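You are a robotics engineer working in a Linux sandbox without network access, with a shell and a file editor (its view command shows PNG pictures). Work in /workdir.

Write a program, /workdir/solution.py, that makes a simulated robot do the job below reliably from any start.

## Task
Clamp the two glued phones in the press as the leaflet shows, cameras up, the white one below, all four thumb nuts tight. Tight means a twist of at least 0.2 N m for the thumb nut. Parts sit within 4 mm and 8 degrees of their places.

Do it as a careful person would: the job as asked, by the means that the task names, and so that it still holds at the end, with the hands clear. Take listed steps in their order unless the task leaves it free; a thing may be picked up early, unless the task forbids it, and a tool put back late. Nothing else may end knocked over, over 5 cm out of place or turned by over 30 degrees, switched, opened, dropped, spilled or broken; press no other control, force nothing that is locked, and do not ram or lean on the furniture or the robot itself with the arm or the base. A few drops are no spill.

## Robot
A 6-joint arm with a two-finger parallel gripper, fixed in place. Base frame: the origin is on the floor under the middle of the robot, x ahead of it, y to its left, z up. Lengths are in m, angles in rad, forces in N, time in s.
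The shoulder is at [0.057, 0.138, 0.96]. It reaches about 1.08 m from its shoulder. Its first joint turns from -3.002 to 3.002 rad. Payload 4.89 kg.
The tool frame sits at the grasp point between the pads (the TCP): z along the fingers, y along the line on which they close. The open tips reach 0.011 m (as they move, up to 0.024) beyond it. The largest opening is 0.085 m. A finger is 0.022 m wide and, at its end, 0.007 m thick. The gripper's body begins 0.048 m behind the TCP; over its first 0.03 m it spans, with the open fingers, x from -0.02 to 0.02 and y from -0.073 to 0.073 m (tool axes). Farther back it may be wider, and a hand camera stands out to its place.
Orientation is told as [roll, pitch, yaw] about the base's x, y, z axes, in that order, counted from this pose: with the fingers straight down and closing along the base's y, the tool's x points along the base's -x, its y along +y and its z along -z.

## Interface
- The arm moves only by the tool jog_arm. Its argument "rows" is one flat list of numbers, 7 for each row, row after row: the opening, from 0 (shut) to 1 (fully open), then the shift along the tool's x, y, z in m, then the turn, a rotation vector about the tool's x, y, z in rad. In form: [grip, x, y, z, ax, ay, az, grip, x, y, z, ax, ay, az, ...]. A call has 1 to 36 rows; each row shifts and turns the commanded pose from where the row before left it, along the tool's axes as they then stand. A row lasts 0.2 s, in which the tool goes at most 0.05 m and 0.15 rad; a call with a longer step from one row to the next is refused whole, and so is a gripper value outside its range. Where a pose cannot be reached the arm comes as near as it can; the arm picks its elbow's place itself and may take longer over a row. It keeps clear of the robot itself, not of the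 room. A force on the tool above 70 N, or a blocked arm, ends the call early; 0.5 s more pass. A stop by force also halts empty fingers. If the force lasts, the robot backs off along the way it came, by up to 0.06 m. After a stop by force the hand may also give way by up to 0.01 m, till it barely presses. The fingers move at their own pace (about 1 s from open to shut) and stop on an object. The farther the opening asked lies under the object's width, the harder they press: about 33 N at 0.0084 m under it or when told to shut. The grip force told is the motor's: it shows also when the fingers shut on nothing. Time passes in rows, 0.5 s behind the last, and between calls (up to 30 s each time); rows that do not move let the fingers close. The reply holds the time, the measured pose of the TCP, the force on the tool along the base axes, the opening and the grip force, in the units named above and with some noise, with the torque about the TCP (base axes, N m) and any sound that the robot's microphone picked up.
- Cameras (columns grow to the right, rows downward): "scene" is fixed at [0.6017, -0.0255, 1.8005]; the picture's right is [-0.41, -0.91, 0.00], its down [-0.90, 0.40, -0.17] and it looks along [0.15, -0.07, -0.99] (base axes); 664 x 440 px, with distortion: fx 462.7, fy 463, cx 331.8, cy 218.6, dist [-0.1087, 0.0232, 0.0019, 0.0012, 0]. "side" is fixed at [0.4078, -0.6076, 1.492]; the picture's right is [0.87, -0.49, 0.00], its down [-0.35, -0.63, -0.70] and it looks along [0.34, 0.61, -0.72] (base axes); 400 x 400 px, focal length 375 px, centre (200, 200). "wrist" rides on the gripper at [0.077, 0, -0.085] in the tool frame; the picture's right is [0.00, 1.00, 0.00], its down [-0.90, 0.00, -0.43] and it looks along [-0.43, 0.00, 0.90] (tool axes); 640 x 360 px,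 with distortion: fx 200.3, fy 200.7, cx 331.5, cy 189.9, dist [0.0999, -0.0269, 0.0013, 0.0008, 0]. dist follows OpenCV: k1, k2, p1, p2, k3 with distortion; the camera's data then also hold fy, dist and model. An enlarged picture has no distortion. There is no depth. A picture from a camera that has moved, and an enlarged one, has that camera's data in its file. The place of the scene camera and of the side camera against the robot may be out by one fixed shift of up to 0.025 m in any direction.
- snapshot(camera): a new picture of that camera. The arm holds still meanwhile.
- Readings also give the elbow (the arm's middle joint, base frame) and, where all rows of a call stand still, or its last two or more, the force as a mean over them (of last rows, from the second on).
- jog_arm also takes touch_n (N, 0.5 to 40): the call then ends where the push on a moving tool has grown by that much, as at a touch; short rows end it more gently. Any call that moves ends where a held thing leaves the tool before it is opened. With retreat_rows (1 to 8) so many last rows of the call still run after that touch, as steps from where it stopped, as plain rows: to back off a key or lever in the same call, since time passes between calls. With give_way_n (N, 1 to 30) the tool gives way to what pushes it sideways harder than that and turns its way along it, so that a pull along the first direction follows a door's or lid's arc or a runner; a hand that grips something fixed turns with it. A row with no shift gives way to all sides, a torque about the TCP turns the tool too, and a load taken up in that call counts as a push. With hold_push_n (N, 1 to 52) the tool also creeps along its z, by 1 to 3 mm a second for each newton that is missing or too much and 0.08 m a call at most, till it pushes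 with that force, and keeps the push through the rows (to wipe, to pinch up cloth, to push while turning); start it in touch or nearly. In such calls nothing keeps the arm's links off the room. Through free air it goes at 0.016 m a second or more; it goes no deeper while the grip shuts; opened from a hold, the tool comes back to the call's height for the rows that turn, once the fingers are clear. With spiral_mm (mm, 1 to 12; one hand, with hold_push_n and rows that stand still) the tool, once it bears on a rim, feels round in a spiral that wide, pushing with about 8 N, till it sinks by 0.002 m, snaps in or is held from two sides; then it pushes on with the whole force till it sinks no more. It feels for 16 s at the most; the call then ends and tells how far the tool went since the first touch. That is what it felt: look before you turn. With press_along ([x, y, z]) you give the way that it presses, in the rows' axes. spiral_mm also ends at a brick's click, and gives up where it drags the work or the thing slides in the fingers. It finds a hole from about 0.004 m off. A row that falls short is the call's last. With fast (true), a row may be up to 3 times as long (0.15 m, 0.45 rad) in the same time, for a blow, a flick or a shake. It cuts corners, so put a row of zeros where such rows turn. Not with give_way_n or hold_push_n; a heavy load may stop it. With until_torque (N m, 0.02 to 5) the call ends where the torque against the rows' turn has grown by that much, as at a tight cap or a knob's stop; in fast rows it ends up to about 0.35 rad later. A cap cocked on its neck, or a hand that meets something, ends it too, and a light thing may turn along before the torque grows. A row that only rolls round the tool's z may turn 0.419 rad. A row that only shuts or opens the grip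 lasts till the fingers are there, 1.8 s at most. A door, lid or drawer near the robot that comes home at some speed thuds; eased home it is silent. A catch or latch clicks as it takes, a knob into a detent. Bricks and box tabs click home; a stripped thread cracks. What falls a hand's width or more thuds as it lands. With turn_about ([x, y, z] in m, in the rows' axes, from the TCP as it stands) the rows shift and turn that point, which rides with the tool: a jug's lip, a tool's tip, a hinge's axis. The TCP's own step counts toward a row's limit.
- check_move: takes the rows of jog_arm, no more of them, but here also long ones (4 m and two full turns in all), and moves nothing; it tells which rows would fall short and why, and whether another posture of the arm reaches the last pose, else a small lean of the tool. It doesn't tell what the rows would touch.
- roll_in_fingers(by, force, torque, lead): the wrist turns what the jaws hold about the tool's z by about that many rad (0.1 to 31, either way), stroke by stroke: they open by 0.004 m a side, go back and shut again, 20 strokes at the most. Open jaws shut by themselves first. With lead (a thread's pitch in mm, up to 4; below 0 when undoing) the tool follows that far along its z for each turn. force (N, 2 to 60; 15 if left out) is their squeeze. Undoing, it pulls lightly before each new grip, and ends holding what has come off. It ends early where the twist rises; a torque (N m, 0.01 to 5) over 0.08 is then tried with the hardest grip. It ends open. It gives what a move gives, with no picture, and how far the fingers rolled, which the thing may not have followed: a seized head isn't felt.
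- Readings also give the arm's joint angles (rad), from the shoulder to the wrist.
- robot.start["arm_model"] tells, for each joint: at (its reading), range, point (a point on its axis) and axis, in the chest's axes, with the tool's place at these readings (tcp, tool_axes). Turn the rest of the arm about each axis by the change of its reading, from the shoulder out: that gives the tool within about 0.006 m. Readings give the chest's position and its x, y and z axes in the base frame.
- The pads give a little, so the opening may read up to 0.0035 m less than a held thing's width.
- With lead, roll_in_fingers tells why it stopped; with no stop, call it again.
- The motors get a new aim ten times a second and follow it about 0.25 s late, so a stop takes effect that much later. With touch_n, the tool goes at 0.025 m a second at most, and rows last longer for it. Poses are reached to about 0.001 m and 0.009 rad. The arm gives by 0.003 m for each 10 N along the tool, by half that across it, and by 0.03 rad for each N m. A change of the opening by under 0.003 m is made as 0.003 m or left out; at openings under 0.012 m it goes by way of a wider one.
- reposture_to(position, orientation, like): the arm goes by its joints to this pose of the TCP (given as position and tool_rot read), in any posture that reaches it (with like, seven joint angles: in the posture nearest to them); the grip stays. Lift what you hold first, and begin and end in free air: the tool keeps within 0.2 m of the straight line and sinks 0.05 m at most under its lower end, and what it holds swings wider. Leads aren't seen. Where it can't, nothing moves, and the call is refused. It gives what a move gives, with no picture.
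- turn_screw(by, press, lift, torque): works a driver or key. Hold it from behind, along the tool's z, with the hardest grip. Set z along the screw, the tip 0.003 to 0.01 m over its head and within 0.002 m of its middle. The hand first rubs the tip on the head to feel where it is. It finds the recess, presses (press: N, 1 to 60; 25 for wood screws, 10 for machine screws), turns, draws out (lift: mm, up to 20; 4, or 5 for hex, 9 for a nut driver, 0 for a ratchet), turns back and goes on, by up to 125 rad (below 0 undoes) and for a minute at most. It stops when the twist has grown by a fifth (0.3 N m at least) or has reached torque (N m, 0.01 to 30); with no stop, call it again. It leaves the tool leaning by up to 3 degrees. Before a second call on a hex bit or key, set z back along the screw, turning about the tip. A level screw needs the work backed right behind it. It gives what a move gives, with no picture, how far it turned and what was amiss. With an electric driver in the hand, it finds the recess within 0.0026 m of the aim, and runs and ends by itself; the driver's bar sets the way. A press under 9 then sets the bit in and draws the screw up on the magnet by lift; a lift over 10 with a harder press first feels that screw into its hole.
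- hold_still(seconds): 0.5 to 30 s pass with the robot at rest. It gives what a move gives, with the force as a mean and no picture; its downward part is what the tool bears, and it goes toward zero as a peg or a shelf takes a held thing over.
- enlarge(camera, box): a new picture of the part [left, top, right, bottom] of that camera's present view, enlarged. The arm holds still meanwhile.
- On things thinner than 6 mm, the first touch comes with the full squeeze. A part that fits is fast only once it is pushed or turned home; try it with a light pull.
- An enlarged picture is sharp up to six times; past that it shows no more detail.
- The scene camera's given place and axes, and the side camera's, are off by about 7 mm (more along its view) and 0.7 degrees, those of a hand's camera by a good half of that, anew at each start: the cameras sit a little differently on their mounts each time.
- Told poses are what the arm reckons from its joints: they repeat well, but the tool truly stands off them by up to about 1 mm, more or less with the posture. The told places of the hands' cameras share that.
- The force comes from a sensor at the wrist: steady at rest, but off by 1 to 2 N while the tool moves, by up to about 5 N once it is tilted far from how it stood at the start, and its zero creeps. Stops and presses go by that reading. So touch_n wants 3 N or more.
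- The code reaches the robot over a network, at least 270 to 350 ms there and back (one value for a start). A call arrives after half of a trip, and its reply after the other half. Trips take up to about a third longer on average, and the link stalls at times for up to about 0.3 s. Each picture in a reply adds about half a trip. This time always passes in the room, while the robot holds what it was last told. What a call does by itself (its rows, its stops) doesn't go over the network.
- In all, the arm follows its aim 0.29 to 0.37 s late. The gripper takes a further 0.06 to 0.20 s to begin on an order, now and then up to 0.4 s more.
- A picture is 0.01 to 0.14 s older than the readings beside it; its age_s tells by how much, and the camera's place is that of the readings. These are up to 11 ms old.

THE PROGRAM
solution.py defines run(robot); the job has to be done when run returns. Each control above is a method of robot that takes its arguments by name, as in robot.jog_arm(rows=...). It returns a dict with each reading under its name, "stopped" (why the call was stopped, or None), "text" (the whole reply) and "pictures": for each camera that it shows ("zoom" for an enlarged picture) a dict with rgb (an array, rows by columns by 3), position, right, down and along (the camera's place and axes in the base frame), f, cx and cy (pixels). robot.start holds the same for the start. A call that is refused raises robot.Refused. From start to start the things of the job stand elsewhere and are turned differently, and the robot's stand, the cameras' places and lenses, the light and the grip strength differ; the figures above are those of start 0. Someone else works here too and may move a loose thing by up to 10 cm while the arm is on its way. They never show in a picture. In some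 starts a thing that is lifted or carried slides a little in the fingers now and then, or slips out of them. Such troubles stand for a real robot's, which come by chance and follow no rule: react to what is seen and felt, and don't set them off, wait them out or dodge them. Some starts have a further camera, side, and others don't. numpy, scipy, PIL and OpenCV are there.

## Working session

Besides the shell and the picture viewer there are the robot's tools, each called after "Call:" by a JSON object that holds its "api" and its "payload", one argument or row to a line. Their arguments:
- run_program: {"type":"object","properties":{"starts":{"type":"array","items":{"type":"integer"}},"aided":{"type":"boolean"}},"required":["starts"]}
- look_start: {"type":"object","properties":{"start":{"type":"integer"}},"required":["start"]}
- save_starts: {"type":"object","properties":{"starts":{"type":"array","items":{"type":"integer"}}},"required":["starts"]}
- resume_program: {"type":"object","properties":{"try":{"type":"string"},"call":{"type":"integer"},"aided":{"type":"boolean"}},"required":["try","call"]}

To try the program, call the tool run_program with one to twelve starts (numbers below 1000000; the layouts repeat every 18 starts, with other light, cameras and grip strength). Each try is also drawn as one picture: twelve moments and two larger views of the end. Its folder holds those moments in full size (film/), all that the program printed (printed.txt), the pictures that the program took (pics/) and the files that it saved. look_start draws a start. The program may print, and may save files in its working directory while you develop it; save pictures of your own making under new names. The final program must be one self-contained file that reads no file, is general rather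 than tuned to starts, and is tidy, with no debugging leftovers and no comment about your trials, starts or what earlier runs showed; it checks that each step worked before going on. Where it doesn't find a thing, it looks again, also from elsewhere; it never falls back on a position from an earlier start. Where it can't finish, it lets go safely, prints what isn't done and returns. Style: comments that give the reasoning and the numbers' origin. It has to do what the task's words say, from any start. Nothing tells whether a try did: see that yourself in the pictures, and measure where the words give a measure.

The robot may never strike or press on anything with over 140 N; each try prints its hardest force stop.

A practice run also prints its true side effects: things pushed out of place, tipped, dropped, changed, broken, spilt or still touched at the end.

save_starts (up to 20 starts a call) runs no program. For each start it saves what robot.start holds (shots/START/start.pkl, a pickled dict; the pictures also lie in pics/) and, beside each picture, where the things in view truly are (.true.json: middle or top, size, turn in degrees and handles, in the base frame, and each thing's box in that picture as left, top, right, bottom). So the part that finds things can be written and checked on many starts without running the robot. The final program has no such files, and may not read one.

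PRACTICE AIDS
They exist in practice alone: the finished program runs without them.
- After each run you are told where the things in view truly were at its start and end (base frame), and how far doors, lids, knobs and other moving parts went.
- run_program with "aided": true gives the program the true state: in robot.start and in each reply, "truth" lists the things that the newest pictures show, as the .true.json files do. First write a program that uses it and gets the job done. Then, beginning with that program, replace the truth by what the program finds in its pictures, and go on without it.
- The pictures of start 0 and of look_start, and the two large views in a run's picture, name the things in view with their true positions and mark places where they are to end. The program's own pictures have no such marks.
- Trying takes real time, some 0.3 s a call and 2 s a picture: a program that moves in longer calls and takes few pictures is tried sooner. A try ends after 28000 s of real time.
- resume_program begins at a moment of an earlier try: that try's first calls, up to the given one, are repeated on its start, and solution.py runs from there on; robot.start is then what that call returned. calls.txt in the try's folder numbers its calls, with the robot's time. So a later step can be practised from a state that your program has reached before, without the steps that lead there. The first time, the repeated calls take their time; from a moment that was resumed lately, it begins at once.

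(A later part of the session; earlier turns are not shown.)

```bash
cd /workdir && cat parts/70_job.py
```

```text
# ---------------------------------------------------------------- the job

SQUEEZE = 9 * MM                     # an opening this far under the width gives the full 33 N
STROKE = 2.9                         # the last joint's angle at each end of a turning stroke
SNUG_TORQUE = 0.12
TIGHT_TORQUE = 0.3                   # 0.2 N m is asked for; the fingers slip at 0.45
SPARE_TRIES = 12                     # for each step of the leaflet
# The parts have about 1 mm of play in the press, and the tool may truly stand 1 mm off. So a
# part that is blocked is measured anew, and then tried this far to each side.
RETRIES = in_mm((0, 0, 0), (0, 0, 0), (0, 1, 0), (0, -1, 0), (1, 0, 0), (-1, 0, 0))


def is_seated(part, seat):
    """Has a part that slipped out fallen into its place, or a nut onto its stud?"""
    kind, local = part.kind, inverse(seat) @ part.frame
    twist = 0 if kind.round else wrap(yaw_of(local)) if kind in PHONES else wrap(2 * yaw_of(local)) / 2
    above = STUD_SIZE[2] if kind is NUT else 2 * MM
    return (np.hypot(*local[:2, 3]) < 2.5 * MM and -2 * MM < local[2, 3] < above
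            and max(lean_of(local), abs(twist)) < 4 * DEG)


class Job(Bench):
    """The steps of the leaflet."""

    def __init__(self, robot):
        super().__init__(robot)
        self.grasp = None                # the one that holds the held part
        self.tried = []                  # the hand's poses at all grasps so far
        self.knocked = False             # a heavy part may have hit the pins
        self.tight_nuts = 0

    def assemble(self):
        self.calibrate()
        self.survey()
        self.mount(PIN, [self.press @ pose(hole) for hole in PIN_HOLES])
        height = BASE_SIZE[2]
        for kind in (PAD, WHITE, PAD, GREEN, PAD, PLATE):
            self.mount(kind, [self.press @ flat(0, 0, height)])
            height += kind.size[2]
        for kind in (SLEEVE, NUT):
            self.mount(kind, [self.press @ flat(*stud, height) for stud in STUDS])
            height += kind.size[2]
        for nut in [part for part in self.mounted if part.kind is NUT]:
            self.tighten(nut)
            self.tight_nuts += 1

    def mount(self, kind, seats):
        """Fill these seats with parts of a kind, starting anew after each mishap."""
        for _ in range(len(seats) + SPARE_TRIES):
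            log("=== mount", kind.name, "real %.0f" % (_time.time() - _DBG["t0"]))  #DBG
            part = self.choose(kind, seats)
            seats.sort(key=lambda seat: not is_seated(part, seat))
            if not is_seated(part, seats[0]):
                done = self.fetch(part) and self.install(seats[0])
            elif kind is NUT:
                log("fell onto its stud")  #DBG
                done = self.resume_nut(part, seats[0])
            else:
                log("fell into its seat")  #DBG
                self.loose.remove(part)
                done = True
            if done:
                self.mounted.append(Part(kind, seats.pop(0)))
            if self.knocked and not self.missing(kind):
                self.check_pins()
            if not seats:
                return
        raise Trouble(f"a {kind.name} could not be brought to its place")

    def left_to_do(self):
        counts = {kind: count - sum(part.kind is kind for part in self.mounted) for kind, count in KIT.items()}
        return ", ".join([f"fit {count} x {kind.name}" for kind, count in counts.items() if count]
                         + [f"tighten {len(STUDS) - self.tight_nuts} x {NUT.name}"])

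    def withdraw(self):
        """Put down whatever is still held, and take the hand away."""
        try:
            if self.holds():
                self.set_aside()
            self.let_go()
            self.park(self.arm.aim[:3, 3] if self.press is None else self.press[:3, 3])
        except (Trouble, self.robot.Refused) as trouble:
            self.arm.grip(self.arm.width() + FINGER_PLAY)
            print(f"The hand has let go, but could not be withdrawn: {trouble}.")

    # ---- taking a part

    def choose(self, kind, seats):
        """The part of a kind to take next: one that has strayed, else the nearest."""
        while self.missing(kind) and self.search(kind, seats):
            pass
        parts = [part for part in self.loose if part.kind is kind]
        if not parts:
            raise Trouble(f"no {kind.name} is to be found")
        return min(parts, key=lambda part: (not part.strayed, apart(part.frame, pose(self.arm.shoulder))))

    def plan_grasp(self, part):
        """The best grasp, and rather not one that has been tried before."""
        def repeats(hand):
            return any(np.abs(hand - other).max() < 0.3 and apart(hand, other) < 12 * MM
                       for other in nearby)

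        nearby = [hand for hand in self.tried if np.linalg.norm(hand[:3, 3] - part.middle()) < 0.1]
        options = list(grasps(part)) if lean_of(part.frame) < 1 * DEG else []
        if part.strayed:
            options += [option._replace(cost=option.cost + 5) for option in grasps_anyhow(part)]
        return self.best((option._replace(cost=option.cost + 12 * repeats(option.hand))
                          for option in options), around=part)

    def sight(self, part, leeway):
        """Measure a part where it is expected. Gives whether it is there."""
        kind = part.kind
        view = self.look(part.outline(), leeway * (1.5 if kind.round else 3.5))
        frame, score = refine(view, kind, part.frame, leeway, 0.5 * MM)
        log("sight", kind.name, round(score, 2), show(inverse(part.frame) @ frame), sketch(view, [(kind, frame)], "see " + kind.name))  #DBG
        # Pads and sleeves fit to 0.85 and more; glare hides a part of the others' edges.
        if score < (0.7 if kind in (PAD, SLEEVE) else 0.5):
            self.forget(part)
            return False
        frame[2, 3] = part.frame[2, 3]
        part.frame = frame
        part.note_lens(view)
        return True

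    def overlook(self, part, grasp):
        """A place over the mat, where nothing tall stands, from which a part is seen."""
        local = apply(inverse(self.press), part.frame[:3, 3])
        local[:2] = np.clip(local[:2], self.mat[0] - [0, 0.1], self.mat[1] - [0, 20 * MM])
        hand = self.aloft(hand_pose(apply(self.press, local), 0))
        way = part.frame[:2, 3] - hand[:2, 3]
        yaw = self.arm.bearing(hand[:3, 3]) if grasp is None else yaw_and_lean(grasp.hand)[0]
        if np.linalg.norm(way) > 30 * MM:
            yaw = np.arctan2(way[1], way[0])
        hand = hand_pose(hand[:3, 3], yaw)
        last = self.arm.posture(hand)[2]
        return hand @ flat(0, 0, 0, np.clip(last, -ROLL_LIMIT, ROLL_LIMIT) - last)

    def fetch(self, part):
        """Pick up a part. It may have been moved meanwhile, so it is sighted on the way down."""
        if part.strayed:
            return self.retrieve(part)
        self.rise()
        self.arm.opening = part.kind.width + FINGER_PLAY
        self.travel(self.overlook(part, self.plan_grasp(part)))
        if not self.sight(part, 12 * MM):
            return False
        grasp = self.plan_grasp(part)
        if grasp is None:
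            self.shove(part)
            return False
        self.come_down(raised(grasp.hand, 38 * MM))
        before = part.frame
        if not self.sight(part, 5 * MM):
            return False
        if apart(before, part.frame) > 4 * MM or angle_between(before, part.frame) > 4 * DEG:
            return False
        grasp = grasp._replace(hand=part.frame @ inverse(before) @ grasp.hand)
        self.go(raised(grasp.hand, 22 * MM))
        return self.pick_up(part, grasp, [grasp.hand])

    def retrieve(self, part):
        """Pick up a part that a search has just measured, however it lies."""
        grasp = self.plan_grasp(part)
        if grasp is None:
            self.shove(part)
            return False
        start = self.arm.within_reach(backed(grasp.hand, 35 * MM))
        self.arm.opening = grasp.width + FINGER_PLAY
        self.travel(start)
        return self.pick_up(part, grasp, [start, grasp.hand])

    def come_down(self, hand):
        if apart(hand, self.arm.aim) > 15 * MM or angle_between(hand, self.arm.aim) > 45 * DEG:
            self.travel(hand)
        self.go(hand)

    def shove(self, part):
        """Slide a part that is out of reach or hemmed in to where it can be gripped."""
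        kind, before, points, others = part.kind, part.frame, part.cloud(), self.solids(but=part)
        least = np.minimum(clearances(points, others).min(1) - 0.5 * MM, 3 * MM)
        yaws = yaw_of(before) + np.arange(0, 360, 30 if kind.round else 90) * DEG
        for distance, way in product(in_mm(30, 50, 70, 90, 110), map(heading, yaws)):
            sweep = np.vstack([points + way * length for length in np.linspace(8 * MM, distance, 8)])
            if ((clearances(sweep, others).min(1) < least).any()
                    or self.off_mat(points + way * distance) > max(self.off_mat(points), 0)):
                continue
            # Two fingers apart push it straight.
            spacing = round(0.35 * np.ptp(points @ np.cross(UP, way)), 3) * (not kind.round)
            push = self.best(pushes(points, way, spacing))
            part.frame = shifted(before, way * distance)
            grasp = push and self.plan_grasp(part)
            if grasp and self.arm.posture(grasp.hand)[0] > 30 * MM:
                log("shove", distance, way)  #DBG
                self.push(push, way, distance)
                if part.strayed:
                    self.forget(part)
                return
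            part.frame = before
        raise Trouble(f"there is no room to grip a {kind.name}")

    def push(self, start, way, distance):
        """Come down behind a thing and push it gently along."""
        self.rise()
        self.arm.opening = start.width
        self.travel(start.hand)
        self.go(raised(start.hand, 38 * MM))
        if not self.arm.move(start.hand, step=5 * MM, touch_n=7):
            self.arm.move(shifted(start.hand, way * (distance + PUSH_GAP)), step=5 * MM, touch_n=12)
        log("shoved", self.arm.reading["stopped"], self.arm.reading["contact_force"])  #DBG
        self.go(shifted(self.arm.aim, -5 * MM * way))

    def take_hold(self, part, grasp, approach):
        """Feel the way in through the poses of `approach` and grip. Gives whether it holds."""
        arm, kind = self.arm, part.kind
        self.tried.append(grasp.hand)
        if any(arm.move(hand, step=5 * MM, touch_n=7) for hand in approach):
            log("blocked", np.round(change(grasp.hand, arm.aim)[:3] / MM, 1), arm.reading["contact_force"])  #DBG
            self.go(backed(arm.aim, 20 * MM))
            self.forget(part)
            return False
        arm.grip(grasp.width - SQUEEZE if grasp.square else 0)
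        # The fingers centre and square the part; only the hand's other errors stay with it.
        error = change(arm.measured(), grasp.hand) * [1, 0, 1, 0, 1, 0]
        self.loose.remove(part)
        self.held, part.frame = part, nudge(error) @ inverse(grasp.hand) @ part.frame
        if kind.reversible and part.frame[2, 2] > 0:
            part.frame = kind.turned_over(part.frame)
        self.grasp = grasp._replace(square=grasp.square and abs(arm.width() - grasp.width) < 4 * MM)
        log("gripped", arm.width(), self.grasp.square, show(part.frame), arm.reading["contact_force"])  #DBG
        return self.holds() or self.lose()

    def pick_up(self, part, grasp, approach):
        if not self.take_hold(part, grasp, approach):
            return False
        # One that has strayed may be wedged, and is not to be torn out.
        if part.strayed and self.arm.move(raised(self.arm.aim, 35 * MM), step=5 * MM, touch_n=25):
            return self.lose()
        self.rise()
        return self.holds() or self.lose()

    def lose(self):
        """Give up the held part: where it is now has to be found out."""
        log("LOST", self.held.kind.name, self.arm.width(), show(inverse(self.press) @ self.arm.measured()), (self.arm.reading["stopped"] or "")[:60])  #DBG
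        self.clue = apply(self.arm.measured(), self.held.middle())
        self.knocked |= not self.held.kind.round
        self.let_go()
        return False

    def let_go(self, retreat=0.0):
        self.arm.grip(max(self.arm.width(), self.grasp.width if self.held else 0) + FINGER_PLAY)
        self.held = None
        if retreat:
            self.go(backed(self.arm.aim, retreat), step=15 * MM)
        self.rise()

    # ---- placing a part

    def measure_held(self):
        """Look how the part sits in the fingers now. Gives whether it was made out."""
        part, kind = self.held, self.held.kind
        shape = SQUEEZED_PAD if kind is PAD else kind
        view = self.look(apply(self.arm.measured(), part.outline()), 6 * MM if kind.round else 15 * MM)
        hand = self.hand_in(view)
        expected, pivot = hand @ part.frame, hand @ pose((0, 0, tip_reach(kind.width) - 5 * MM))
        yaw = 0 if kind.round else 0.05
        slide = 8 * MM if kind.round else 20 * MM
        frame, share = fit([view], shape, expected, [slide, 1 * MM, 4 * MM, 0.01, 0.2, yaw], pivot,
                           grid(x=(-slide, slide, 1 * MM), z=(-3 * MM, 9 * MM, 1.5 * MM),
                                pitch=(-0.48, 0.48, 0.04)))
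        log("held", kind.name, round(share, 2), show(inverse(pivot) @ frame @ inverse(expected) @ pivot))  #DBG
        # A small part's distance shows poorly, so unless it has plainly slid, its depth in
        # the fingers is taken to be the same as before.
        steady, steady_share = fit([view], shape, expected, [1 * MM, 1 * MM, 0.2 * MM, 0.005, 0.01, yaw], pivot)
        if steady_share > share - 0.06:
            frame, share = steady, steady_share
        log("  steady", round(steady_share, 2), show(inverse(pivot) @ steady @ inverse(expected) @ pivot), sketch(view, [(shape, frame)], "held " + kind.name))  #DBG
        if share < 0.4:
            return False
        part.frame = inverse(hand) @ frame
        part.note_lens(view, hand)
        return True

    def plan_place(self, seat):
        """The hand's pose that puts the held part on a seat, in any turn that suits the part."""
        part, kind = self.held, self.held.kind
        ways = 36 if kind.round else 1 if kind in PHONES else 2
        hands = [seat @ flat(0, 0, 0, 2 * np.pi * i / ways) @ inverse(part.frame) for i in range(ways)]
        # A nut has to turn about the tool's axis, and the first stroke is to be a long one.
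        if not self.grasp.square or kind is NUT and hand_lean(hands[0]) > 3 * DEG:
            return None
        place = self.best(Option(hand, 3 * self.arm.posture(hand)[2] * (kind is NUT), kind.width)
                          for hand in hands)
        return place and place.hand

    def install(self, seat):
        """Bring the held part to its seat and let go. Gives whether it is there."""
        kind = self.held.kind
        for offset in RETRIES:
            hand = self.plan_place(seat)
            if hand is None:
                break
            self.travel(hand)
            if not self.holds():
                return self.lose()
            if not self.measure_held():
                break
            hand = self.plan_place(seat @ pose(offset))
            if hand is None:
                break
            if angle_between(hand, self.arm.aim) > 15 * DEG:
                self.travel(hand)
            if self.insert(hand, seat):
                self.let_go()
                return self.confirm(kind, seat)
            if not self.holds():
                return self.lose()
            self.knocked |= not kind.round
        self.set_aside()
        return False

    def insert(self, hand, seat):
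        """Lower the held part into the press. Gives whether it has come home."""
        def short():
            return (arm.measured() - hand)[2, 3]

        arm, kind = self.arm, self.held.kind
        mouth = self.level + (BASE_SIZE[2] if kind is PIN else STUD_SIZE[2]) - seat[2, 3]
        if self.holds():
            arm.settle(raised(hand, mouth + 5 * MM), self.held.frame[:3, 3])
        if not self.holds():
            return False
        if kind is NUT:
            return self.start_nut(raised(hand, mouth)) and self.run_nut_down(seat)
        # A flat part that catches by one end turns in the fingers at about 5 N; the round
        # ones need more to ride in over their chamfers.
        arm.move(raised(hand, -1.5 * MM), step=4 * MM, touch_n=10 if kind.round else 4)
        log("insert short %.1f" % (short() / MM), (arm.reading["stopped"] or "")[:50], arm.reading["contact_force"], arm.width())  #DBG
        if kind.round and self.holds() and short() > mouth - 4 * MM:
            arm.send([arm.aim] * 2, hold_push_n=10, spiral_mm=2.5, press_along=(-arm.aim[2, :3]).tolist())
            log("spiral short %.1f" % (short() / MM), np.round((arm.measured() - hand)[:2, 3] / MM, 1), arm.reading["text"][:400])  #DBG
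        return self.holds() and short() < 3.5 * MM

    def confirm(self, kind, seat):
        """Has a part stayed on its seat as the hand went away?"""
        share = tint_share(self.look(apply(seat, kind.body), 10 * MM), kind, seat)
        log("confirm %.2f" % share)  #DBG
        if share < 0.3:
            self.clue = seat[:3, 3]
        return share >= 0.3

    def check_pins(self):
        """Push upright a pin that was knocked askew in its hole, or fit it anew if it is gone."""
        self.knocked = False
        for pin in [part for part in self.mounted if part.kind is PIN]:
            for _ in range(3):
                frame = self.measure_pin(pin.frame)
                if frame is None:
                    self.mounted.remove(pin)
                    self.clue = pin.middle()
                    self.mount(PIN, [pin.frame])
                    break
                top = apply(frame, np.vstack(drum(*in_mm(5, 44, 54, 0))))
                off = (top.mean(0) - pin.frame[:3, 3]) * [1, 1, 0]
                distance = np.linalg.norm(off)
                # 3.5 mm at its top are 4 degrees, half of what is allowed.
                start = distance > 3.5 * MM and self.best(pushes(top, -off / distance, 0.0))
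                if not start:
                    break
                log("straighten", np.round(off / MM, 1))  #DBG
                self.push(start, -off / distance, distance)

    def measure_pin(self, seat):
        """How a pin stands in its hole, seen from outside the press; None if it is not there."""
        inward = np.arctan2(*(self.press - seat)[1::-1, 3])
        stand = self.best(Option(self.aloft(hand_pose(seat[:3, 3], inward + by)), abs(by) / (10 * DEG), FULL_OPENING)
                          for by in np.arange(-60, 61, 20) * DEG)
        self.rise()
        self.arm.opening = FULL_OPENING
        self.travel(stand.hand)
        view = self.look(apply(seat, PIN.body), 15 * MM)
        view.hide(apply(seat, np.vstack(drum(*in_mm(9, 0, 14, 0)))))
        frame, share = fit([view], PIN, seat, [0.5 * MM, 0.5 * MM, 0, 0.1, 0.1, 0], seat,
                           grid(roll=(-0.2, 0.2, 0.02), pitch=(-0.2, 0.2, 0.02)))
        log("pin check %.2f tint %.2f lean %.1f" % (share, tint_share(view, PIN, frame), lean_of(frame) / DEG), np.round((apply(frame, 49 * MM * UP) - seat[:3, 3])[:2] / MM, 1), sketch(view, [(PIN, frame)], "pin"), check_truth(Part(PIN, frame)))  #DBG
        return frame if share > 0.4 else None

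    def free_spots(self, kind):
        """The roomiest spots of the mat within easy reach, each with a cost for want of room."""
        ticks = [np.arange(low + 50 * MM, high - 40 * MM, 20 * MM) for low, high in self.mat.T]
        spots = np.array([spot for spot in apply(self.press, list(product(*ticks, [0])))
                          if self.arm.posture(hand_pose(spot, 0))[0] > 70 * MM])
        # The mat's front edge is near the bench's, and what tips over may roll.
        front = apply(inverse(self.press), spots)[:, 1] - self.mat[0, 1]
        room = np.minimum(clearances(spots + 3 * MM * UP, self.solids()).min(0), 0.8 * front)
        return [(spots[i], max(0, kind.size[0] / 2 + 40 * MM - room[i]) / (5 * MM))
                for i in np.argsort(-room)[:25]]

    def set_aside(self):
        """Put the held part down on a free spot of the mat, from where it is taken anew."""
        part, kind, sure = self.held, self.held.kind, self.grasp.square
        width = round(self.arm.width(), 3)
        self.rise()
        place = self.best((Option(shifted(rest.hand, spot), rest.cost + cost, width) for rest, (spot, cost)
                           in product(rests(part, width), self.free_spots(kind))), load=part.cloud())
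        if place is None:
            raise Trouble(f"there is no room to set down a {kind.name}")
        self.travel(place.hand)
        if self.holds():
            self.go(raised(place.hand, 20 * MM if sure else 70 * MM))
        if not self.holds():
            self.lose()
            return
        self.arm.move(raised(place.hand, -4 * MM if sure else -25 * MM), step=4 * MM, touch_n=6)
        frame, short = place.hand @ part.frame, (self.arm.measured() - place.hand)[2, 3]
        log("set aside short %.1f lean %.0f at" % (short / MM, lean_of(frame) / DEG), np.round((inverse(self.press) @ frame)[:3, 3] / MM), self.holds())  #DBG
        self.loose.append(Part(kind, flat(*frame[:2, 3], self.level, yaw_of(frame))))
        self.loose[-1].lens_evidence = part.lens_evidence
        if not (sure and self.holds() and lean_of(frame) < 1 * DEG and abs(short) < 4 * MM):
            self.forget(self.loose[-1])
        self.let_go(retreat=40 * MM)

    # ---- the nuts

    def stroke(self, end, pitch=0.0):
        """Poses that roll the hand until its last joint is at `end`, following a thread."""
        angle = end - self.arm.posture(self.arm.aim)[2]
        count = int(abs(angle) / 0.41) + 1
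        return [self.arm.aim @ flat(0, 0, pitch * part / (2 * np.pi), part)
                for part in angle * np.arange(1, count + 1) / count]

    def hover_over(self, nut):
        """Bring the open hand over a nut on its stud. Gives a grasp that leaves room to turn."""
        grasp = self.best((option._replace(cost=self.arm.posture(option.hand)[2] * nut.strayed)
                           for option in grasps(nut) if hand_lean(option.hand) < 1 * DEG), around=nut)
        if grasp is None:
            raise Trouble("there is no room to grip a nut on its stud")
        self.rise()
        self.arm.opening = NUT.width + FINGER_PLAY
        self.travel(grasp.hand)
        self.go(raised(grasp.hand, 18 * MM))
        return grasp

    def resume_nut(self, nut, seat):
        """Screw on a nut that has fallen onto a stud. Gives whether it is snug."""
        nut.frame = flat(*seat[:2, 3], nut.frame[2, 3])
        grasp = self.hover_over(nut)
        if not self.take_hold(nut, grasp, [grasp.hand]):
            return False
        if not (self.start_nut(grasp.hand) and self.run_nut_down(seat)):
            return self.install(seat)
        self.let_go()
        return True

    def start_nut(self, tip):
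        """Set the held nut on its stud's tip and give it a turn. Gives whether the thread took."""
        arm = self.arm
        arm.move(raised(tip, -5 * MM), step=2 * MM, touch_n=6)
        log("nut sunk %.1f" % ((tip - arm.measured())[2, 3] / MM), arm.reading["contact_force"])  #DBG
        if self.holds():
            arm.send(self.stroke(STROKE, THREAD_PITCH), until_torque=SNUG_TORQUE)
        log("first stroke sunk %.1f" % ((tip - arm.measured())[2, 3] / MM), arm.reading["stopped"], arm.reading["contact_force"])  #DBG
        pulled = self.holds() and arm.move(raised(arm.aim, 6 * MM), step=1.5 * MM, touch_n=4)
        log("pull sunk %.1f" % ((tip - arm.measured())[2, 3] / MM), bool(pulled), arm.reading["contact_force"])  #DBG
        return bool(pulled) and self.holds()

    def turn_nut(self, seat, end, **guards):
        """Let go, roll back on the stud's axis, grip and roll to `end`. Gives why it stopped."""
        arm = self.arm
        # However it has slid in the fingers, a started nut is at least 3 mm down its stud.
        highest = self.level + STUD_SIZE[2] - 3 * MM + NUT.tip_height + tip_reach(NUT.width)
        arm.grip(NUT.width + FINGER_PLAY)
        arm.move(hand_pose([*seat[:2, 3], min(arm.aim[2, 3], highest)], yaw_and_lean(arm.aim)[0]))
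        arm.send(self.stroke(-end), last_opening=NUT.width - SQUEEZE)
        return self.holds() and arm.send(self.stroke(end, THREAD_PITCH), **guards)

    def run_nut_down(self, seat):
        """Turn a started nut, stroke by stroke, until it is snug on its sleeve."""
        arm, stops, count = self.arm, 0, 0
        snug = seat[2, 3] + NUT.tip_height + tip_reach(NUT.width)
        while count < 12 and stops < 3 and self.holds():
            stopped = self.turn_nut(seat, STROKE, until_torque=SNUG_TORQUE)
            log("stroke", count, "short %.1f" % ((arm.measured()[2, 3] - snug) / MM), np.round((arm.measured() - seat)[:2, 3] / MM, 1), arm.reading["contact_force"], arm.width(), (stopped or "")[:50])  #DBG
            if stopped and arm.measured()[2, 3] < snug + 3 * MM:
                return True
            count, stops = count + 1, stops + bool(stopped)
        # It binds on the way, or never meets the sleeve: take it off again.
        for _ in range(count + 1 if self.holds() else 0):
            log("undo")  #DBG
            self.turn_nut(seat, -STROKE)
        return False

    def tighten(self, nut):
        """Turn a snug nut until it stands still under the full torque."""
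        if self.arm.move(self.hover_over(nut).hand, step=4 * MM, touch_n=7):
            raise Trouble("the fingers did not get round a nut")
        for _ in range(5):
            reply = self.arm.use(self.robot.roll_in_fingers, by=2.0, force=30, torque=TIGHT_TORQUE,
                                 lead=THREAD_PITCH / MM)
            self.arm.opening = self.arm.width()
            log("tighten", reply["fingers rolled"], reply["strokes"], reply["stopped"], reply["position"], reply["gripper_width"])  #DBG
            if reply["stopped"] and "torque" in reply["stopped"] and abs(reply["fingers rolled"]) < 0.1:
                self.rise()
                return
        raise Trouble("a nut did not come tight")


def run(robot):
    job = Job(robot)
    try:
        job.assemble()
        print("The phones are clamped and all four nuts are tight.")
    except (Trouble, robot.Refused) as trouble:
        print(f"Not finished: {trouble}. Left to do: {job.left_to_do()}.")
    final_truth(job)  #DBG
    job.withdraw()
    print("real %.0f sim %.0f" % (_time.time() - _DBG["t0"], job.arm.reading["time_s"]))  #DBG
```

```bash
cd /workdir && sed -n 135,162p parts/60_bench.py; cat xchaos.py; cat ev.sh; ls runs/016* | head -30
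```

```text
        def room(poses):
            return min(self.gaps(hand, self.burden(), self.surroundings).min() for hand in poses)

        if not self.surroundings:
            return [goal]
        routes = ([goal], [in_front(start), goal], [in_front(goal), goal],
                  [in_front(start), in_front(goal), goal])
        enough = min(25 * MM, room([start, goal]) - 3 * MM)
        return max(routes, key=lambda stops: min(enough, room(
            hand for leg in zip([start] + stops, stops) for hand in self.arm.path(*leg))))

    def park(self, towards):
        """Clear the scene camera's view: drawn in, and turned to the side away from the wall."""
        bearing = max(self.arm.bearing(towards) - 50 * DEG, SWING_LIMIT + 25 * DEG)
        self.travel(hand_pose(self.arm.shoulder + 0.38 * heading(bearing), bearing), 0.235)

    # ---- room

    def solids(self, but=None):
        fixed = [(self.press, BASE_SIZE)]
        fixed += [(self.press @ flat(*stud, 0), STUD_SIZE) for stud in STUDS]
        parts = self.loose + self.mounted + [self.rack] * (self.rack is not None)
        return (fixed + [solid for part in parts if part is not but for solid in part.solids()]
                + self.surroundings)

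    def gaps(self, hand, points, solids):
        """How far the wrist and some points of the hand stay from each obstacle."""
        return np.minimum(clearances(apply(hand, points), solids).min(1),
# practice only: drop the held part at random moments
_CH = {"left": None, "n": 0, "rng": None}
_P_DROP, _MAX_DROPS, _ROWS = 0.33, 6, (4, 42)
_send, _pick_up = Arm.send, Job.pick_up
def _chaos_pick_up(self, part, grasp, approach):
    rng = _CH["rng"]
    _CH["left"] = None
    if _CH["n"] < _MAX_DROPS and rng.random() < (_P_DROP if not part.strayed else 0.1) * (2 if part.kind in (NUT, PLATE, WHITE, GREEN) else 1):
        _CH["left"] = int(rng.integers(*_ROWS))
    return _pick_up(self, part, grasp, approach)
def _chaos_send(self, poses, last_opening=None, **guards):
    job = _DBG["job"]
    if job.held is None or _CH["left"] is None or not poses or "until_torque" in guards or "hold_push_n" in guards:
        if "until_torque" in guards: _CH["left"] = None
        return _send(self, poses, last_opening, **guards)
    if _CH["left"] >= len(poses):
        _CH["left"] -= len(poses)
        return _send(self, poses, last_opening, **guards)
    k, _CH["left"] = _CH["left"], None
    stopped = _send(self, poses[:k], None, **guards) if k else None
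    if stopped: return stopped
    _CH["n"] += 1
    was = self.opening
    log("CHAOS drop", job.held.kind.name, np.round(apply(inverse(job.press) @ self.measured(), job.held.middle()) / MM))
    self.opening = min(self.width() + 8 * MM, FULL_OPENING)
    # the part leaves while the hand moves on; a small tilt of the hand makes it tumble a little
    _send(self, poses[k:k + 1] + poses[k:k + 1] * 3, None)
    _send(self, [], was)
    return "the held thing left the tool"
Arm.send, Job.pick_up = _chaos_send, _chaos_pick_up
def _assemble(self):
    _CH["rng"] = np.random.default_rng(int(self.robot.start["pictures"]["scene"]["rgb"].astype(np.int64).sum()) + _SEED)
    self.calibrate()
    self.survey()
    self.mount(PIN, [self.press @ pose(hole) for hole in PIN_HOLES])
    height = BASE_SIZE[2]
    for kind in (PAD, WHITE, PAD, GREEN, PAD, PLATE):
        self.mount(kind, [self.press @ flat(0, 0, height)])
        height += kind.size[2]
    self.mount(SLEEVE, [self.press @ flat(*stud, height) for stud in STUDS])
    _CH["n"] -= 1
    self.mount(NUT, [self.press @ flat(*stud, height + SLEEVE.size[2]) for stud in STUDS[:1]])
Job.assemble = _assemble
_SEED = 1
#!/bin/bash
# ev.sh run start [max] : events of a try
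grep -E "CHAOS|LOST|examined|spiral|blocked|shove|set aside|go stopped|go failed|undo|spots|fell|none|insert short ([4-9]|[1-9][0-9])|pull.*False|confirm 0.[0-2]|poke|straighten|pin check" runs/$1_start$2/log.txt | cut -c1-${4:-150} | head -${3:-40}
runs/016_start18:
calls.txt
film
film.png
log.txt
pics
printed.txt
s001_base.jpg
s002_base.jpg
s003_base.jpg
s004_base.jpg
s005_see_stop_pin.jpg
s006_see_stop_pin.jpg
s007_held_stop_pin.jpg
s008_see_stop_pin.jpg
s009_see_stop_pin.jpg
s010.pkl
s010_found.jpg
s011_held_stop_pin.jpg
s012_see_silicone_pad.jpg
s013_see_silicone_pad.jpg
s014_held_silicone_pad.jpg
s015.pkl
s015_found.jpg
s016_pin.jpg
s017_pin.jpg
s018_see_white_phone.jpg
s019_see_white_phone.jpg
s020.pkl
s020_found.jpg
```

```bash
cd /workdir && grep -nE "CHAOS|LOST|examined|spiral|blocked|shove|set aside|go stopped|go failed|undo|spots|fell|none|insert short|confirm|straighten|pin check|=== mount|held |steady|gripped|FINAL" runs/016_start20/log.txt | cut -c1-210 | sed -n 8,110p
```

```text
48:  92.0 gripped 0.0099 True [ 0.5  0.  60.9] [1.273e+02 1.271e+02 1.000e-01] [0.1, -0.1, 0.9]
50:  97.2 held stop pin 0.62 [-0.3 -0.1  0.4] [0.  0.5 0. ]
51:  97.2   steady 0.66 [-0.1 -0.1  0. ] [-0. -0.  0.] s010
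56: 107.6 insert short -0.0  [-0.7, 0.2, 4.9] 0.0099
57: 111.3 confirm 0.88
58: 111.3 === mount silicone pad real 119
63: 123.9 gripped 0.0545 True [-0.2 -0.  22.2] [ -0.  179.7  -0. ] [0.5, -0.2, 0.6]
65: 129.0 held silicone pad 0.95 [ 1.1 -0.1  0.1] [-0.  -0.4  0.1]
66: 129.0   steady 0.95 [ 1.1 -0.1  0. ] [-0.  -0.3  0.1] s013
69: 137.0 insert short 0.1 stopped in row 21: the force on the tool changed b [0.2, 0.0, 1.2] 0.0545
70: 140.8 confirm 1.00
71: 140.8 === mount white phone real 152
76: 152.8 gripped 0.0568 True [-0.6  0.  22.1] [-180.    0.   -0.] [-0.6, -0.7, 1.3]
78: 157.9 held white phone 0.95 [ 2.3 -0.1 -1. ] [-0.  -0.2 -0.1]
79: 157.9   steady 0.7 [-0.1 -0.1 -0. ] [-0.   0.4 -0.2] s016
84: 166.0 CHAOS drop white phone [  0.   0. 103.]
85: 169.4 insert short 68.3  [-0.1, -0.5, 1.2] 0.0484
86: 169.4 LOST white phone 0.0484 [ -1.8   0.2 115.4] [-179.6   -0.2    0.2] 
87: 173.1 === mount white phone real 184
100: 191.5 examined white phone [-0.  0.] score 0.85 at [-1.8 -0.6 32.3] lean 0 s017 TRUTH off [-2. -0.  1.] tilt 0
101: 191.5 fell into its seat
102: 196.3 pin check 0.91 tint 0.91 lean 2.4 [-0.1  2.1] s018 TRUTH off [-1. -0. -1.] tilt 2
103: 202.5 pin check 0.67 tint 0.98 lean 0.5 [ 0.4 -0.3] s019 TRUTH off [-1. -0. -1.] tilt 0
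104: 202.5 === mount silicone pad real 214
109: 214.7 gripped 0.0545 True [-0.2  0.  22.2] [ -0.  179.9   0. ] [-0.5, -0.3, 3.7]
111: 219.5 held silicone pad 0.96 [ 1.9 -0.2  0.4] [-0.  -0.3 -0.1]
112: 219.5   steady 0.74 [ 0.2 -0.1  0.1] [-0.   0.4 -0.1] s022
115: 225.1 CHAOS drop silicone pad [ 0.  1. 62.]
116: 228.5 insert short 18.9  [0.1, 0.1, 0.9] 0.0463
117: 228.5 LOST silicone pad 0.0463 [-1.5  0.8 77.5] [180.   -0.4   0.8] 
118: 232.4 === mount silicone pad real 245
126: 251.1 examined silicone pad [0. 1.] score 0.88 at [-1.4 -0.4 40.8] lean 0 s023 TRUTH off [-2.  0.  0.] tilt 0
127: 251.1 fell into its seat
128: 255.8 pin check 0.92 tint 0.91 lean 2.6 [0.1 2.2] s024 TRUTH off [-1. -0. -1.] tilt 3
129: 261.9 pin check 0.77 tint 1.00 lean 0.7 [ 0.4 -0.6] s025 TRUTH off [-1. -1. -1.] tilt 0
130: 261.9 === mount green phone real 272
135: 272.8 gripped 0.0568 True [-0.2  0.  21.1] [180.  -0.   0.] [-0.1, 0.0, 0.8]
137: 277.4 held green phone 0.91 [ 2.8 -0.3 -0.5] [ 0.  -0.2 -0. ]
138: 277.4   steady 0.82 [ 0.6 -0.2  0. ] [ 0.   0.4 -0.2] s028
141: 282.5 insert short 27.2 stopped in row 9: the force on the tool changed by [0.5, 0.6, -1.1] 0.0568
143: 283.7 CHAOS drop green phone [ 1.  1. 94.]
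144: 287.1 go stopped: the held thing left the tool 0.0484
145: 287.1 LOST green phone 0.0484 [ -2.8  -0.3 128. ] [-180.    -0.2   -0.6] 
146: 290.8 === mount green phone real 298
155: 309.1 examined green phone [-0.  0.] score 0.87 at [-1.8 -0.4 50.2] lean 0 s029 TRUTH off [-2. -0.  1.] tilt 0
156: 309.1 fell into its seat
157: 313.6 pin check 0.95 tint 0.94 lean 2.9 [-0.   2.5] s030 TRUTH off [-1.  0. -1.] tilt 3
158: 319.7 pin check 0.91 tint 1.00 lean 0.5 [ 0.5 -0.1] s031 TRUTH off [-1. -0. -1.] tilt 0
159: 319.7 === mount silicone pad real 325
162: 323.8 === mount silicone pad real 329
175: 344.2 examined silicone pad [-375.   -7.] score 0.99 at [-374.2   -6.1    5. ] lean 0 s033 TRUTH off [-2. -1.  1.] tilt 0
177: 360.7 gripped 0.0545 True [ 0.3  0.  22.2] [ -0.  179.8  -0. ] [-0.5, 0.2, 3.0]
179: 369.1 held silicone pad 0.93 [-0.2 -0.2  1.1] [ 0.  -0.5 -0.1]
180: 369.1   steady 0.7 [0.  0.  0.1] [0.  0.2 0.1] s034
185: 380.7 insert short -0.0 stopped in row 12: the force on the tool changed b [0.2, 0.6, 1.3] 0.0545
186: 383.8 confirm 1.00
187: 383.8 === mount press plate real 385
192: 395.1 gripped 0.0237 True [ 0.  0. 36.] [-179.1  -18.3    0. ] [0.6, 0.5, 2.1]
194: 399.3 CHAOS drop press plate [123.  29. 128.]
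195: 402.5 go stopped: the held thing left the tool 0.0148
196: 402.5 LOST press plate 0.0148 [ 92.8  21.4 160.9] [ -5.1 179.7   0.2] 
197: 405.9 === mount press plate real 404
219: 429.0 examined press plate [93. 21.] score 0.54 at [121.   20.4  39.9] lean 32 s037 TRUTH off [-3. -3.  3.] tilt 29
221: 443.2 gripped 0.0237 True [ 5.   0.  34.1] [175.  -23.  -23.4] [-0.7, -1.1, 0.4]
223: 449.2 CHAOS drop press plate [ 81.  13. 150.]
224: 452.5 go stopped: the held thing left the tool 0.0153
225: 452.5 LOST press plate 0.0153 [ 65.5  10.3 175.9] [ -29.8 -176.1    6.5] 
226: 455.8 === mount press plate real 446
236: 479.5 examined press plate [60. 10.] score 0.66 at [ 87.  -23.   54.5] lean 51 s038 TRUTH off [-1. -1.  0.] tilt 51
238: 493.1 gripped 0.0237 True [ 7.1  0.  33.9] [ -20.6 -156.2    4.1] [-0.6, -2.5, 0.2]
240: 500.5 held press plate 0.7 [ 1.5 -0.2 -0.2] [-0.3 -0.6  0. ]
241: 500.5   steady 0.41 [0.9 0.  0.1] [-0.1 -0.2 -0.1] s039
245: 507.5 insert short 31.5 stopped in row 4: the force on the tool changed by [2.1, 0.3, -2.5] 0.0237
247: 510.3 held press plate 0.77 [ 0.1 -0.1  0.1] [-0.1 -0.2  0.1]
248: 510.3   steady 0.77 [ 0.1 -0.1  0. ] [-0.1 -0.2  0.1] s040
251: 514.5 insert short 31.2 stopped in row 4: the force on the tool changed by [1.7, 0.7, -2.1] 0.0237
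253: 517.5 held press plate 0.77 [-0.  -0.   0.1] [-0.1 -0.   0. ]
254: 517.5   steady 0.77 [-0. -0.  0.] [-0. -0.  0.] s041
258: 524.5 insert short 30.7 stopped in row 4: the force on the tool changed by [1.5, 0.5, -2.9] 0.0237
260: 527.3 held press plate 0.78 [-0.  -0.1  0. ] [-0.  -0.   0.1]
261: 527.3   steady 0.78 [-0.  -0.1  0. ] [-0.  -0.   0.1] s042
265: 534.3 insert short 31.9 stopped in row 3: the force on the tool changed by [1.4, 0.6, -1.9] 0.0237
267: 537.2 held press plate 0.77 [-0.  -0.  -0.1] [ 0.1 -0.4  0.1]
268: 537.2   steady 0.75 [ 0. -0. -0.] [ 0.  -0.2  0. ] s043
271: 541.3 insert short 32.2 stopped in row 3: the force on the tool changed by [2.1, 0.6, 0.0] 0.0237
273: 544.1 held press plate 0.75 [-0.  -0.  -0.1] [ 0.  -0.1  0.1]
274: 544.1   steady 0.76 [-0. -0. -0.] [ 0. -0.  0.] s044
278: 552.5 insert short 0.7 stopped in row 10: the force on the tool changed b [1.9, 0.2, -0.9] 0.0237
279: 555.9 confirm 0.66
280: 558.8 pin check 0.99 tint 1.00 lean 3.8 [-0.2  3.3] s045 TRUTH off [-1. -0. -1.] tilt 4
281: 564.9 pin check 0.88 tint 0.99 lean 0.9 [ 0.5 -0.7] s046 TRUTH off [-1. -1. -1.] tilt 0
282: 564.9 === mount buffer sleeve real 560
287: 576.1 gripped 0.0176 True [-0.2  0.  27.4] [-137.9  115.7   -0. ] [-0.1, -0.1, 1.4]
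289: 580.2 go stopped: stopped in row 4: the held thing left the tool; the commanded pose is  0.0084
290: 580.2 LOST buffer sleeve 0.0084 [   1.3 -101.4  152.9] [179.3  15.6   0. ] stopped in row 4: the held thing left the tool; the commande
291: 583.6 === mount buffer sleeve real 578
311: 602.2 examined buffer sleeve [   1. -101.] score 0.87 at [ -22.4 -168.5    7. ] lean 0 s049 TRUTH off [-2. -0. -1.] tilt 0
331: 628.4 examined buffer sleeve [ -22. -169.] score 0.88 at [ -22.5 -168.4    7. ] lean 0 s050 TRUTH off [-2.  0. -1.] tilt 0
333: 641.5 gripped 0.0172 True [-0.3  0.  27.1] [ 62.8 168.7   0. ] [1.4, 0.8, 0.8]
335: 648.6 held buffer sleeve 0.9 [ 2.7 -0.2 -0.2] [ 0.  -0.6 -0. ]
336: 648.6   steady 0.9 [ 2.4 -0.2  0.1] [ 0.  -0.1 -0. ] s051
339: 653.7 insert short 1.2  [3.8, 0.9, 7.6] 0.0168
340: 657.9 confirm 0.74
```

```bash
cd /workdir && tail -12 runs/016_start26/log.txt | cut -c1-700; cat parts/15_debug.py | cut -c1-220
```

```text
 646.8   best of 1680 (0.1s) cost 37.4/37.5 gap 40.8 yaw/lean -161.0 [ 0. 60.  0.] spare 0.629 j6 2.12 w 26.0 True
 658.6 go failed [469.6 -43.6 869.9] [-146.1  -24.5  -84.4] [488.4 -38.8 879.6] [-151.9  -28.9  -72.2] [-0.911, 0.131, 0.0, 2.775, 3.234, 0.73, 2.002] time_s: 658.6
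position: [0.4884, -0.0388, 0.8796]
tool_rot: [-0.005, 0.888, -2.768]
contact_force: [0.8, -0.5, 0.5]
moment: [0.01, 0.14, 0.13]
gripper_width: 0.0353
gripper_force: 0.1
joint angles: [-0.911, 0.131, 0.0, 2.775, 3.234, 0.73, 2.002]
elbow: [0.1001, -0.0399, 1.381]
out of reach, approach
 664.4 FINAL (epad,0,-1,22,0) (phone,-1,0,31,0) (ppin,70,0,33,0) (ppin,-71,0,33,0) (epad,-1,0,40,1) (phone,0,1,49,1) (epad,-1,0,58,1) (leeve,48,-34,76,1) (leeve,-49,-33,77,1) (leeve,47,34,77,1) (leeve,-49,34,77,1) (plate,1,0,78,1)
import time as _time  #DBG
_DBG = {"arm": None, "n": 0, "t0": _time.time()}  #DBG
def log(*a):  #DBG
    t = _DBG["arm"].reading["time_s"] if _DBG["arm"] else 0  #DBG
    with open("log.txt", "a") as f: print(f"{t:6.1f}", *a, file=f)  #DBG
def show(f):  #DBG
    return f"{np.round(f[:3, 3] / MM, 1)} {np.round(Rotation.from_matrix(f[:3, :3]).as_rotvec() / DEG, 1)}"  #DBG
def sketch(view, items, tag):  #DBG
    im = np.clip(view.rgb[:, :, ::-1], 0, 255).astype(np.uint8).copy()  #DBG
    im[view.clear == 0, 1] = np.minimum(im[view.clear == 0, 1].astype(int) + 25, 255)  #DBG
    for kind, fr in items:  #DBG
        for u in view.project(apply(fr, contour(view, kind, fr)[0])):  #DBG
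            if abs(u).max() < 5000: cv2.circle(im, (int(round(u[0])), int(round(u[1]))), 1, (255, 0, 255), -1)  #DBG
    _DBG["n"] += 1  #DBG
    cv2.imwrite(f"s{_DBG['n']:03d}_{tag.replace(' ', '_')}.jpg", im)  #DBG
    return f"s{_DBG['n']:03d}"  #DBG
def sheet(views, part):  #DBG
    ims = []  #DBG
    for view in views:  #DBG
        im = np.clip(view.rgb[:, :, ::-1], 0, 255).astype(np.uint8).copy()  #DBG
        for u in view.project(apply(part.frame, contour(view, part.kind, part.frame, 60)[0])):  #DBG
            if abs(u).max() < 5000: cv2.circle(im, (int(round(u[0])), int(round(u[1]))), 0 if part.kind.round else 1, (255, 0, 255), -1)  #DBG
        ims.append(cv2.resize(im, (640, 358))[:, 140:500])  #DBG
    _DBG["n"] += 1  #DBG
    cv2.imwrite(f"s{_DBG['n']:03d}_found.jpg", np.hstack(ims))  #DBG
    return f"s{_DBG['n']:03d}"  #DBG
def dump(kind, spot, views, job, seats):  #DBG
    import pickle  #DBG
    vs = [dict(vars(v), rgb=np.clip(v.rgb, 0, 255).astype(np.uint8), soft=None) for v in views]  #DBG
    parts = lambda ps: [(p.kind.name, p.frame, p.strayed) for p in ps]  #DBG
    pickle.dump(dict(seats=seats, kind=kind.name, spot=spot, views=vs, loose=parts(job.loose), mounted=parts(job.mounted), rack=job.rack and job.rack.frame, press=job.press, mat=job.mat, surroundings=job.surroundings, ai
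def check_truth(part):  #DBG
    things = [t for t in _DBG.get("truth") or [] if part.kind.name.split()[-1] in str(t.get("name"))]  #DBG
    if not things: return ""  #DBG
    c = apply(part.frame, UP * max(z + s[2] for z, s in part.kind.blocks) / 2)  #DBG
    t = min(things, key=lambda t: np.linalg.norm(t["centre"] - c))  #DBG
    return f"TRUTH off {np.round((c - t['centre']) / MM)} tilt {t.get('tilt')}"  #DBG
def final_truth(job):  #DBG
    if job.press is None or job.held is not None or not job.robot.start.get("truth"): return  #DBG
    truth = job.robot.snapshot(camera="wrist").get("truth") or []  #DBG
    job.park(job.press[:3, 3])  #DBG
    truth += job.robot.snapshot(camera="scene").get("truth") or []  #DBG
    rows = {(t["name"][-5:], *np.round(apply(inverse(job.press), t["centre"]) / MM).astype(int).tolist(), t.get("tilt")) for t in truth}  #DBG
    log("FINAL", " ".join(str(r).replace(" ", "").replace("'", "") for r in sorted(rows, key=lambda r: r[3]) if abs(r[1]) < 90 and abs(r[2]) < 50))  #DBG
```

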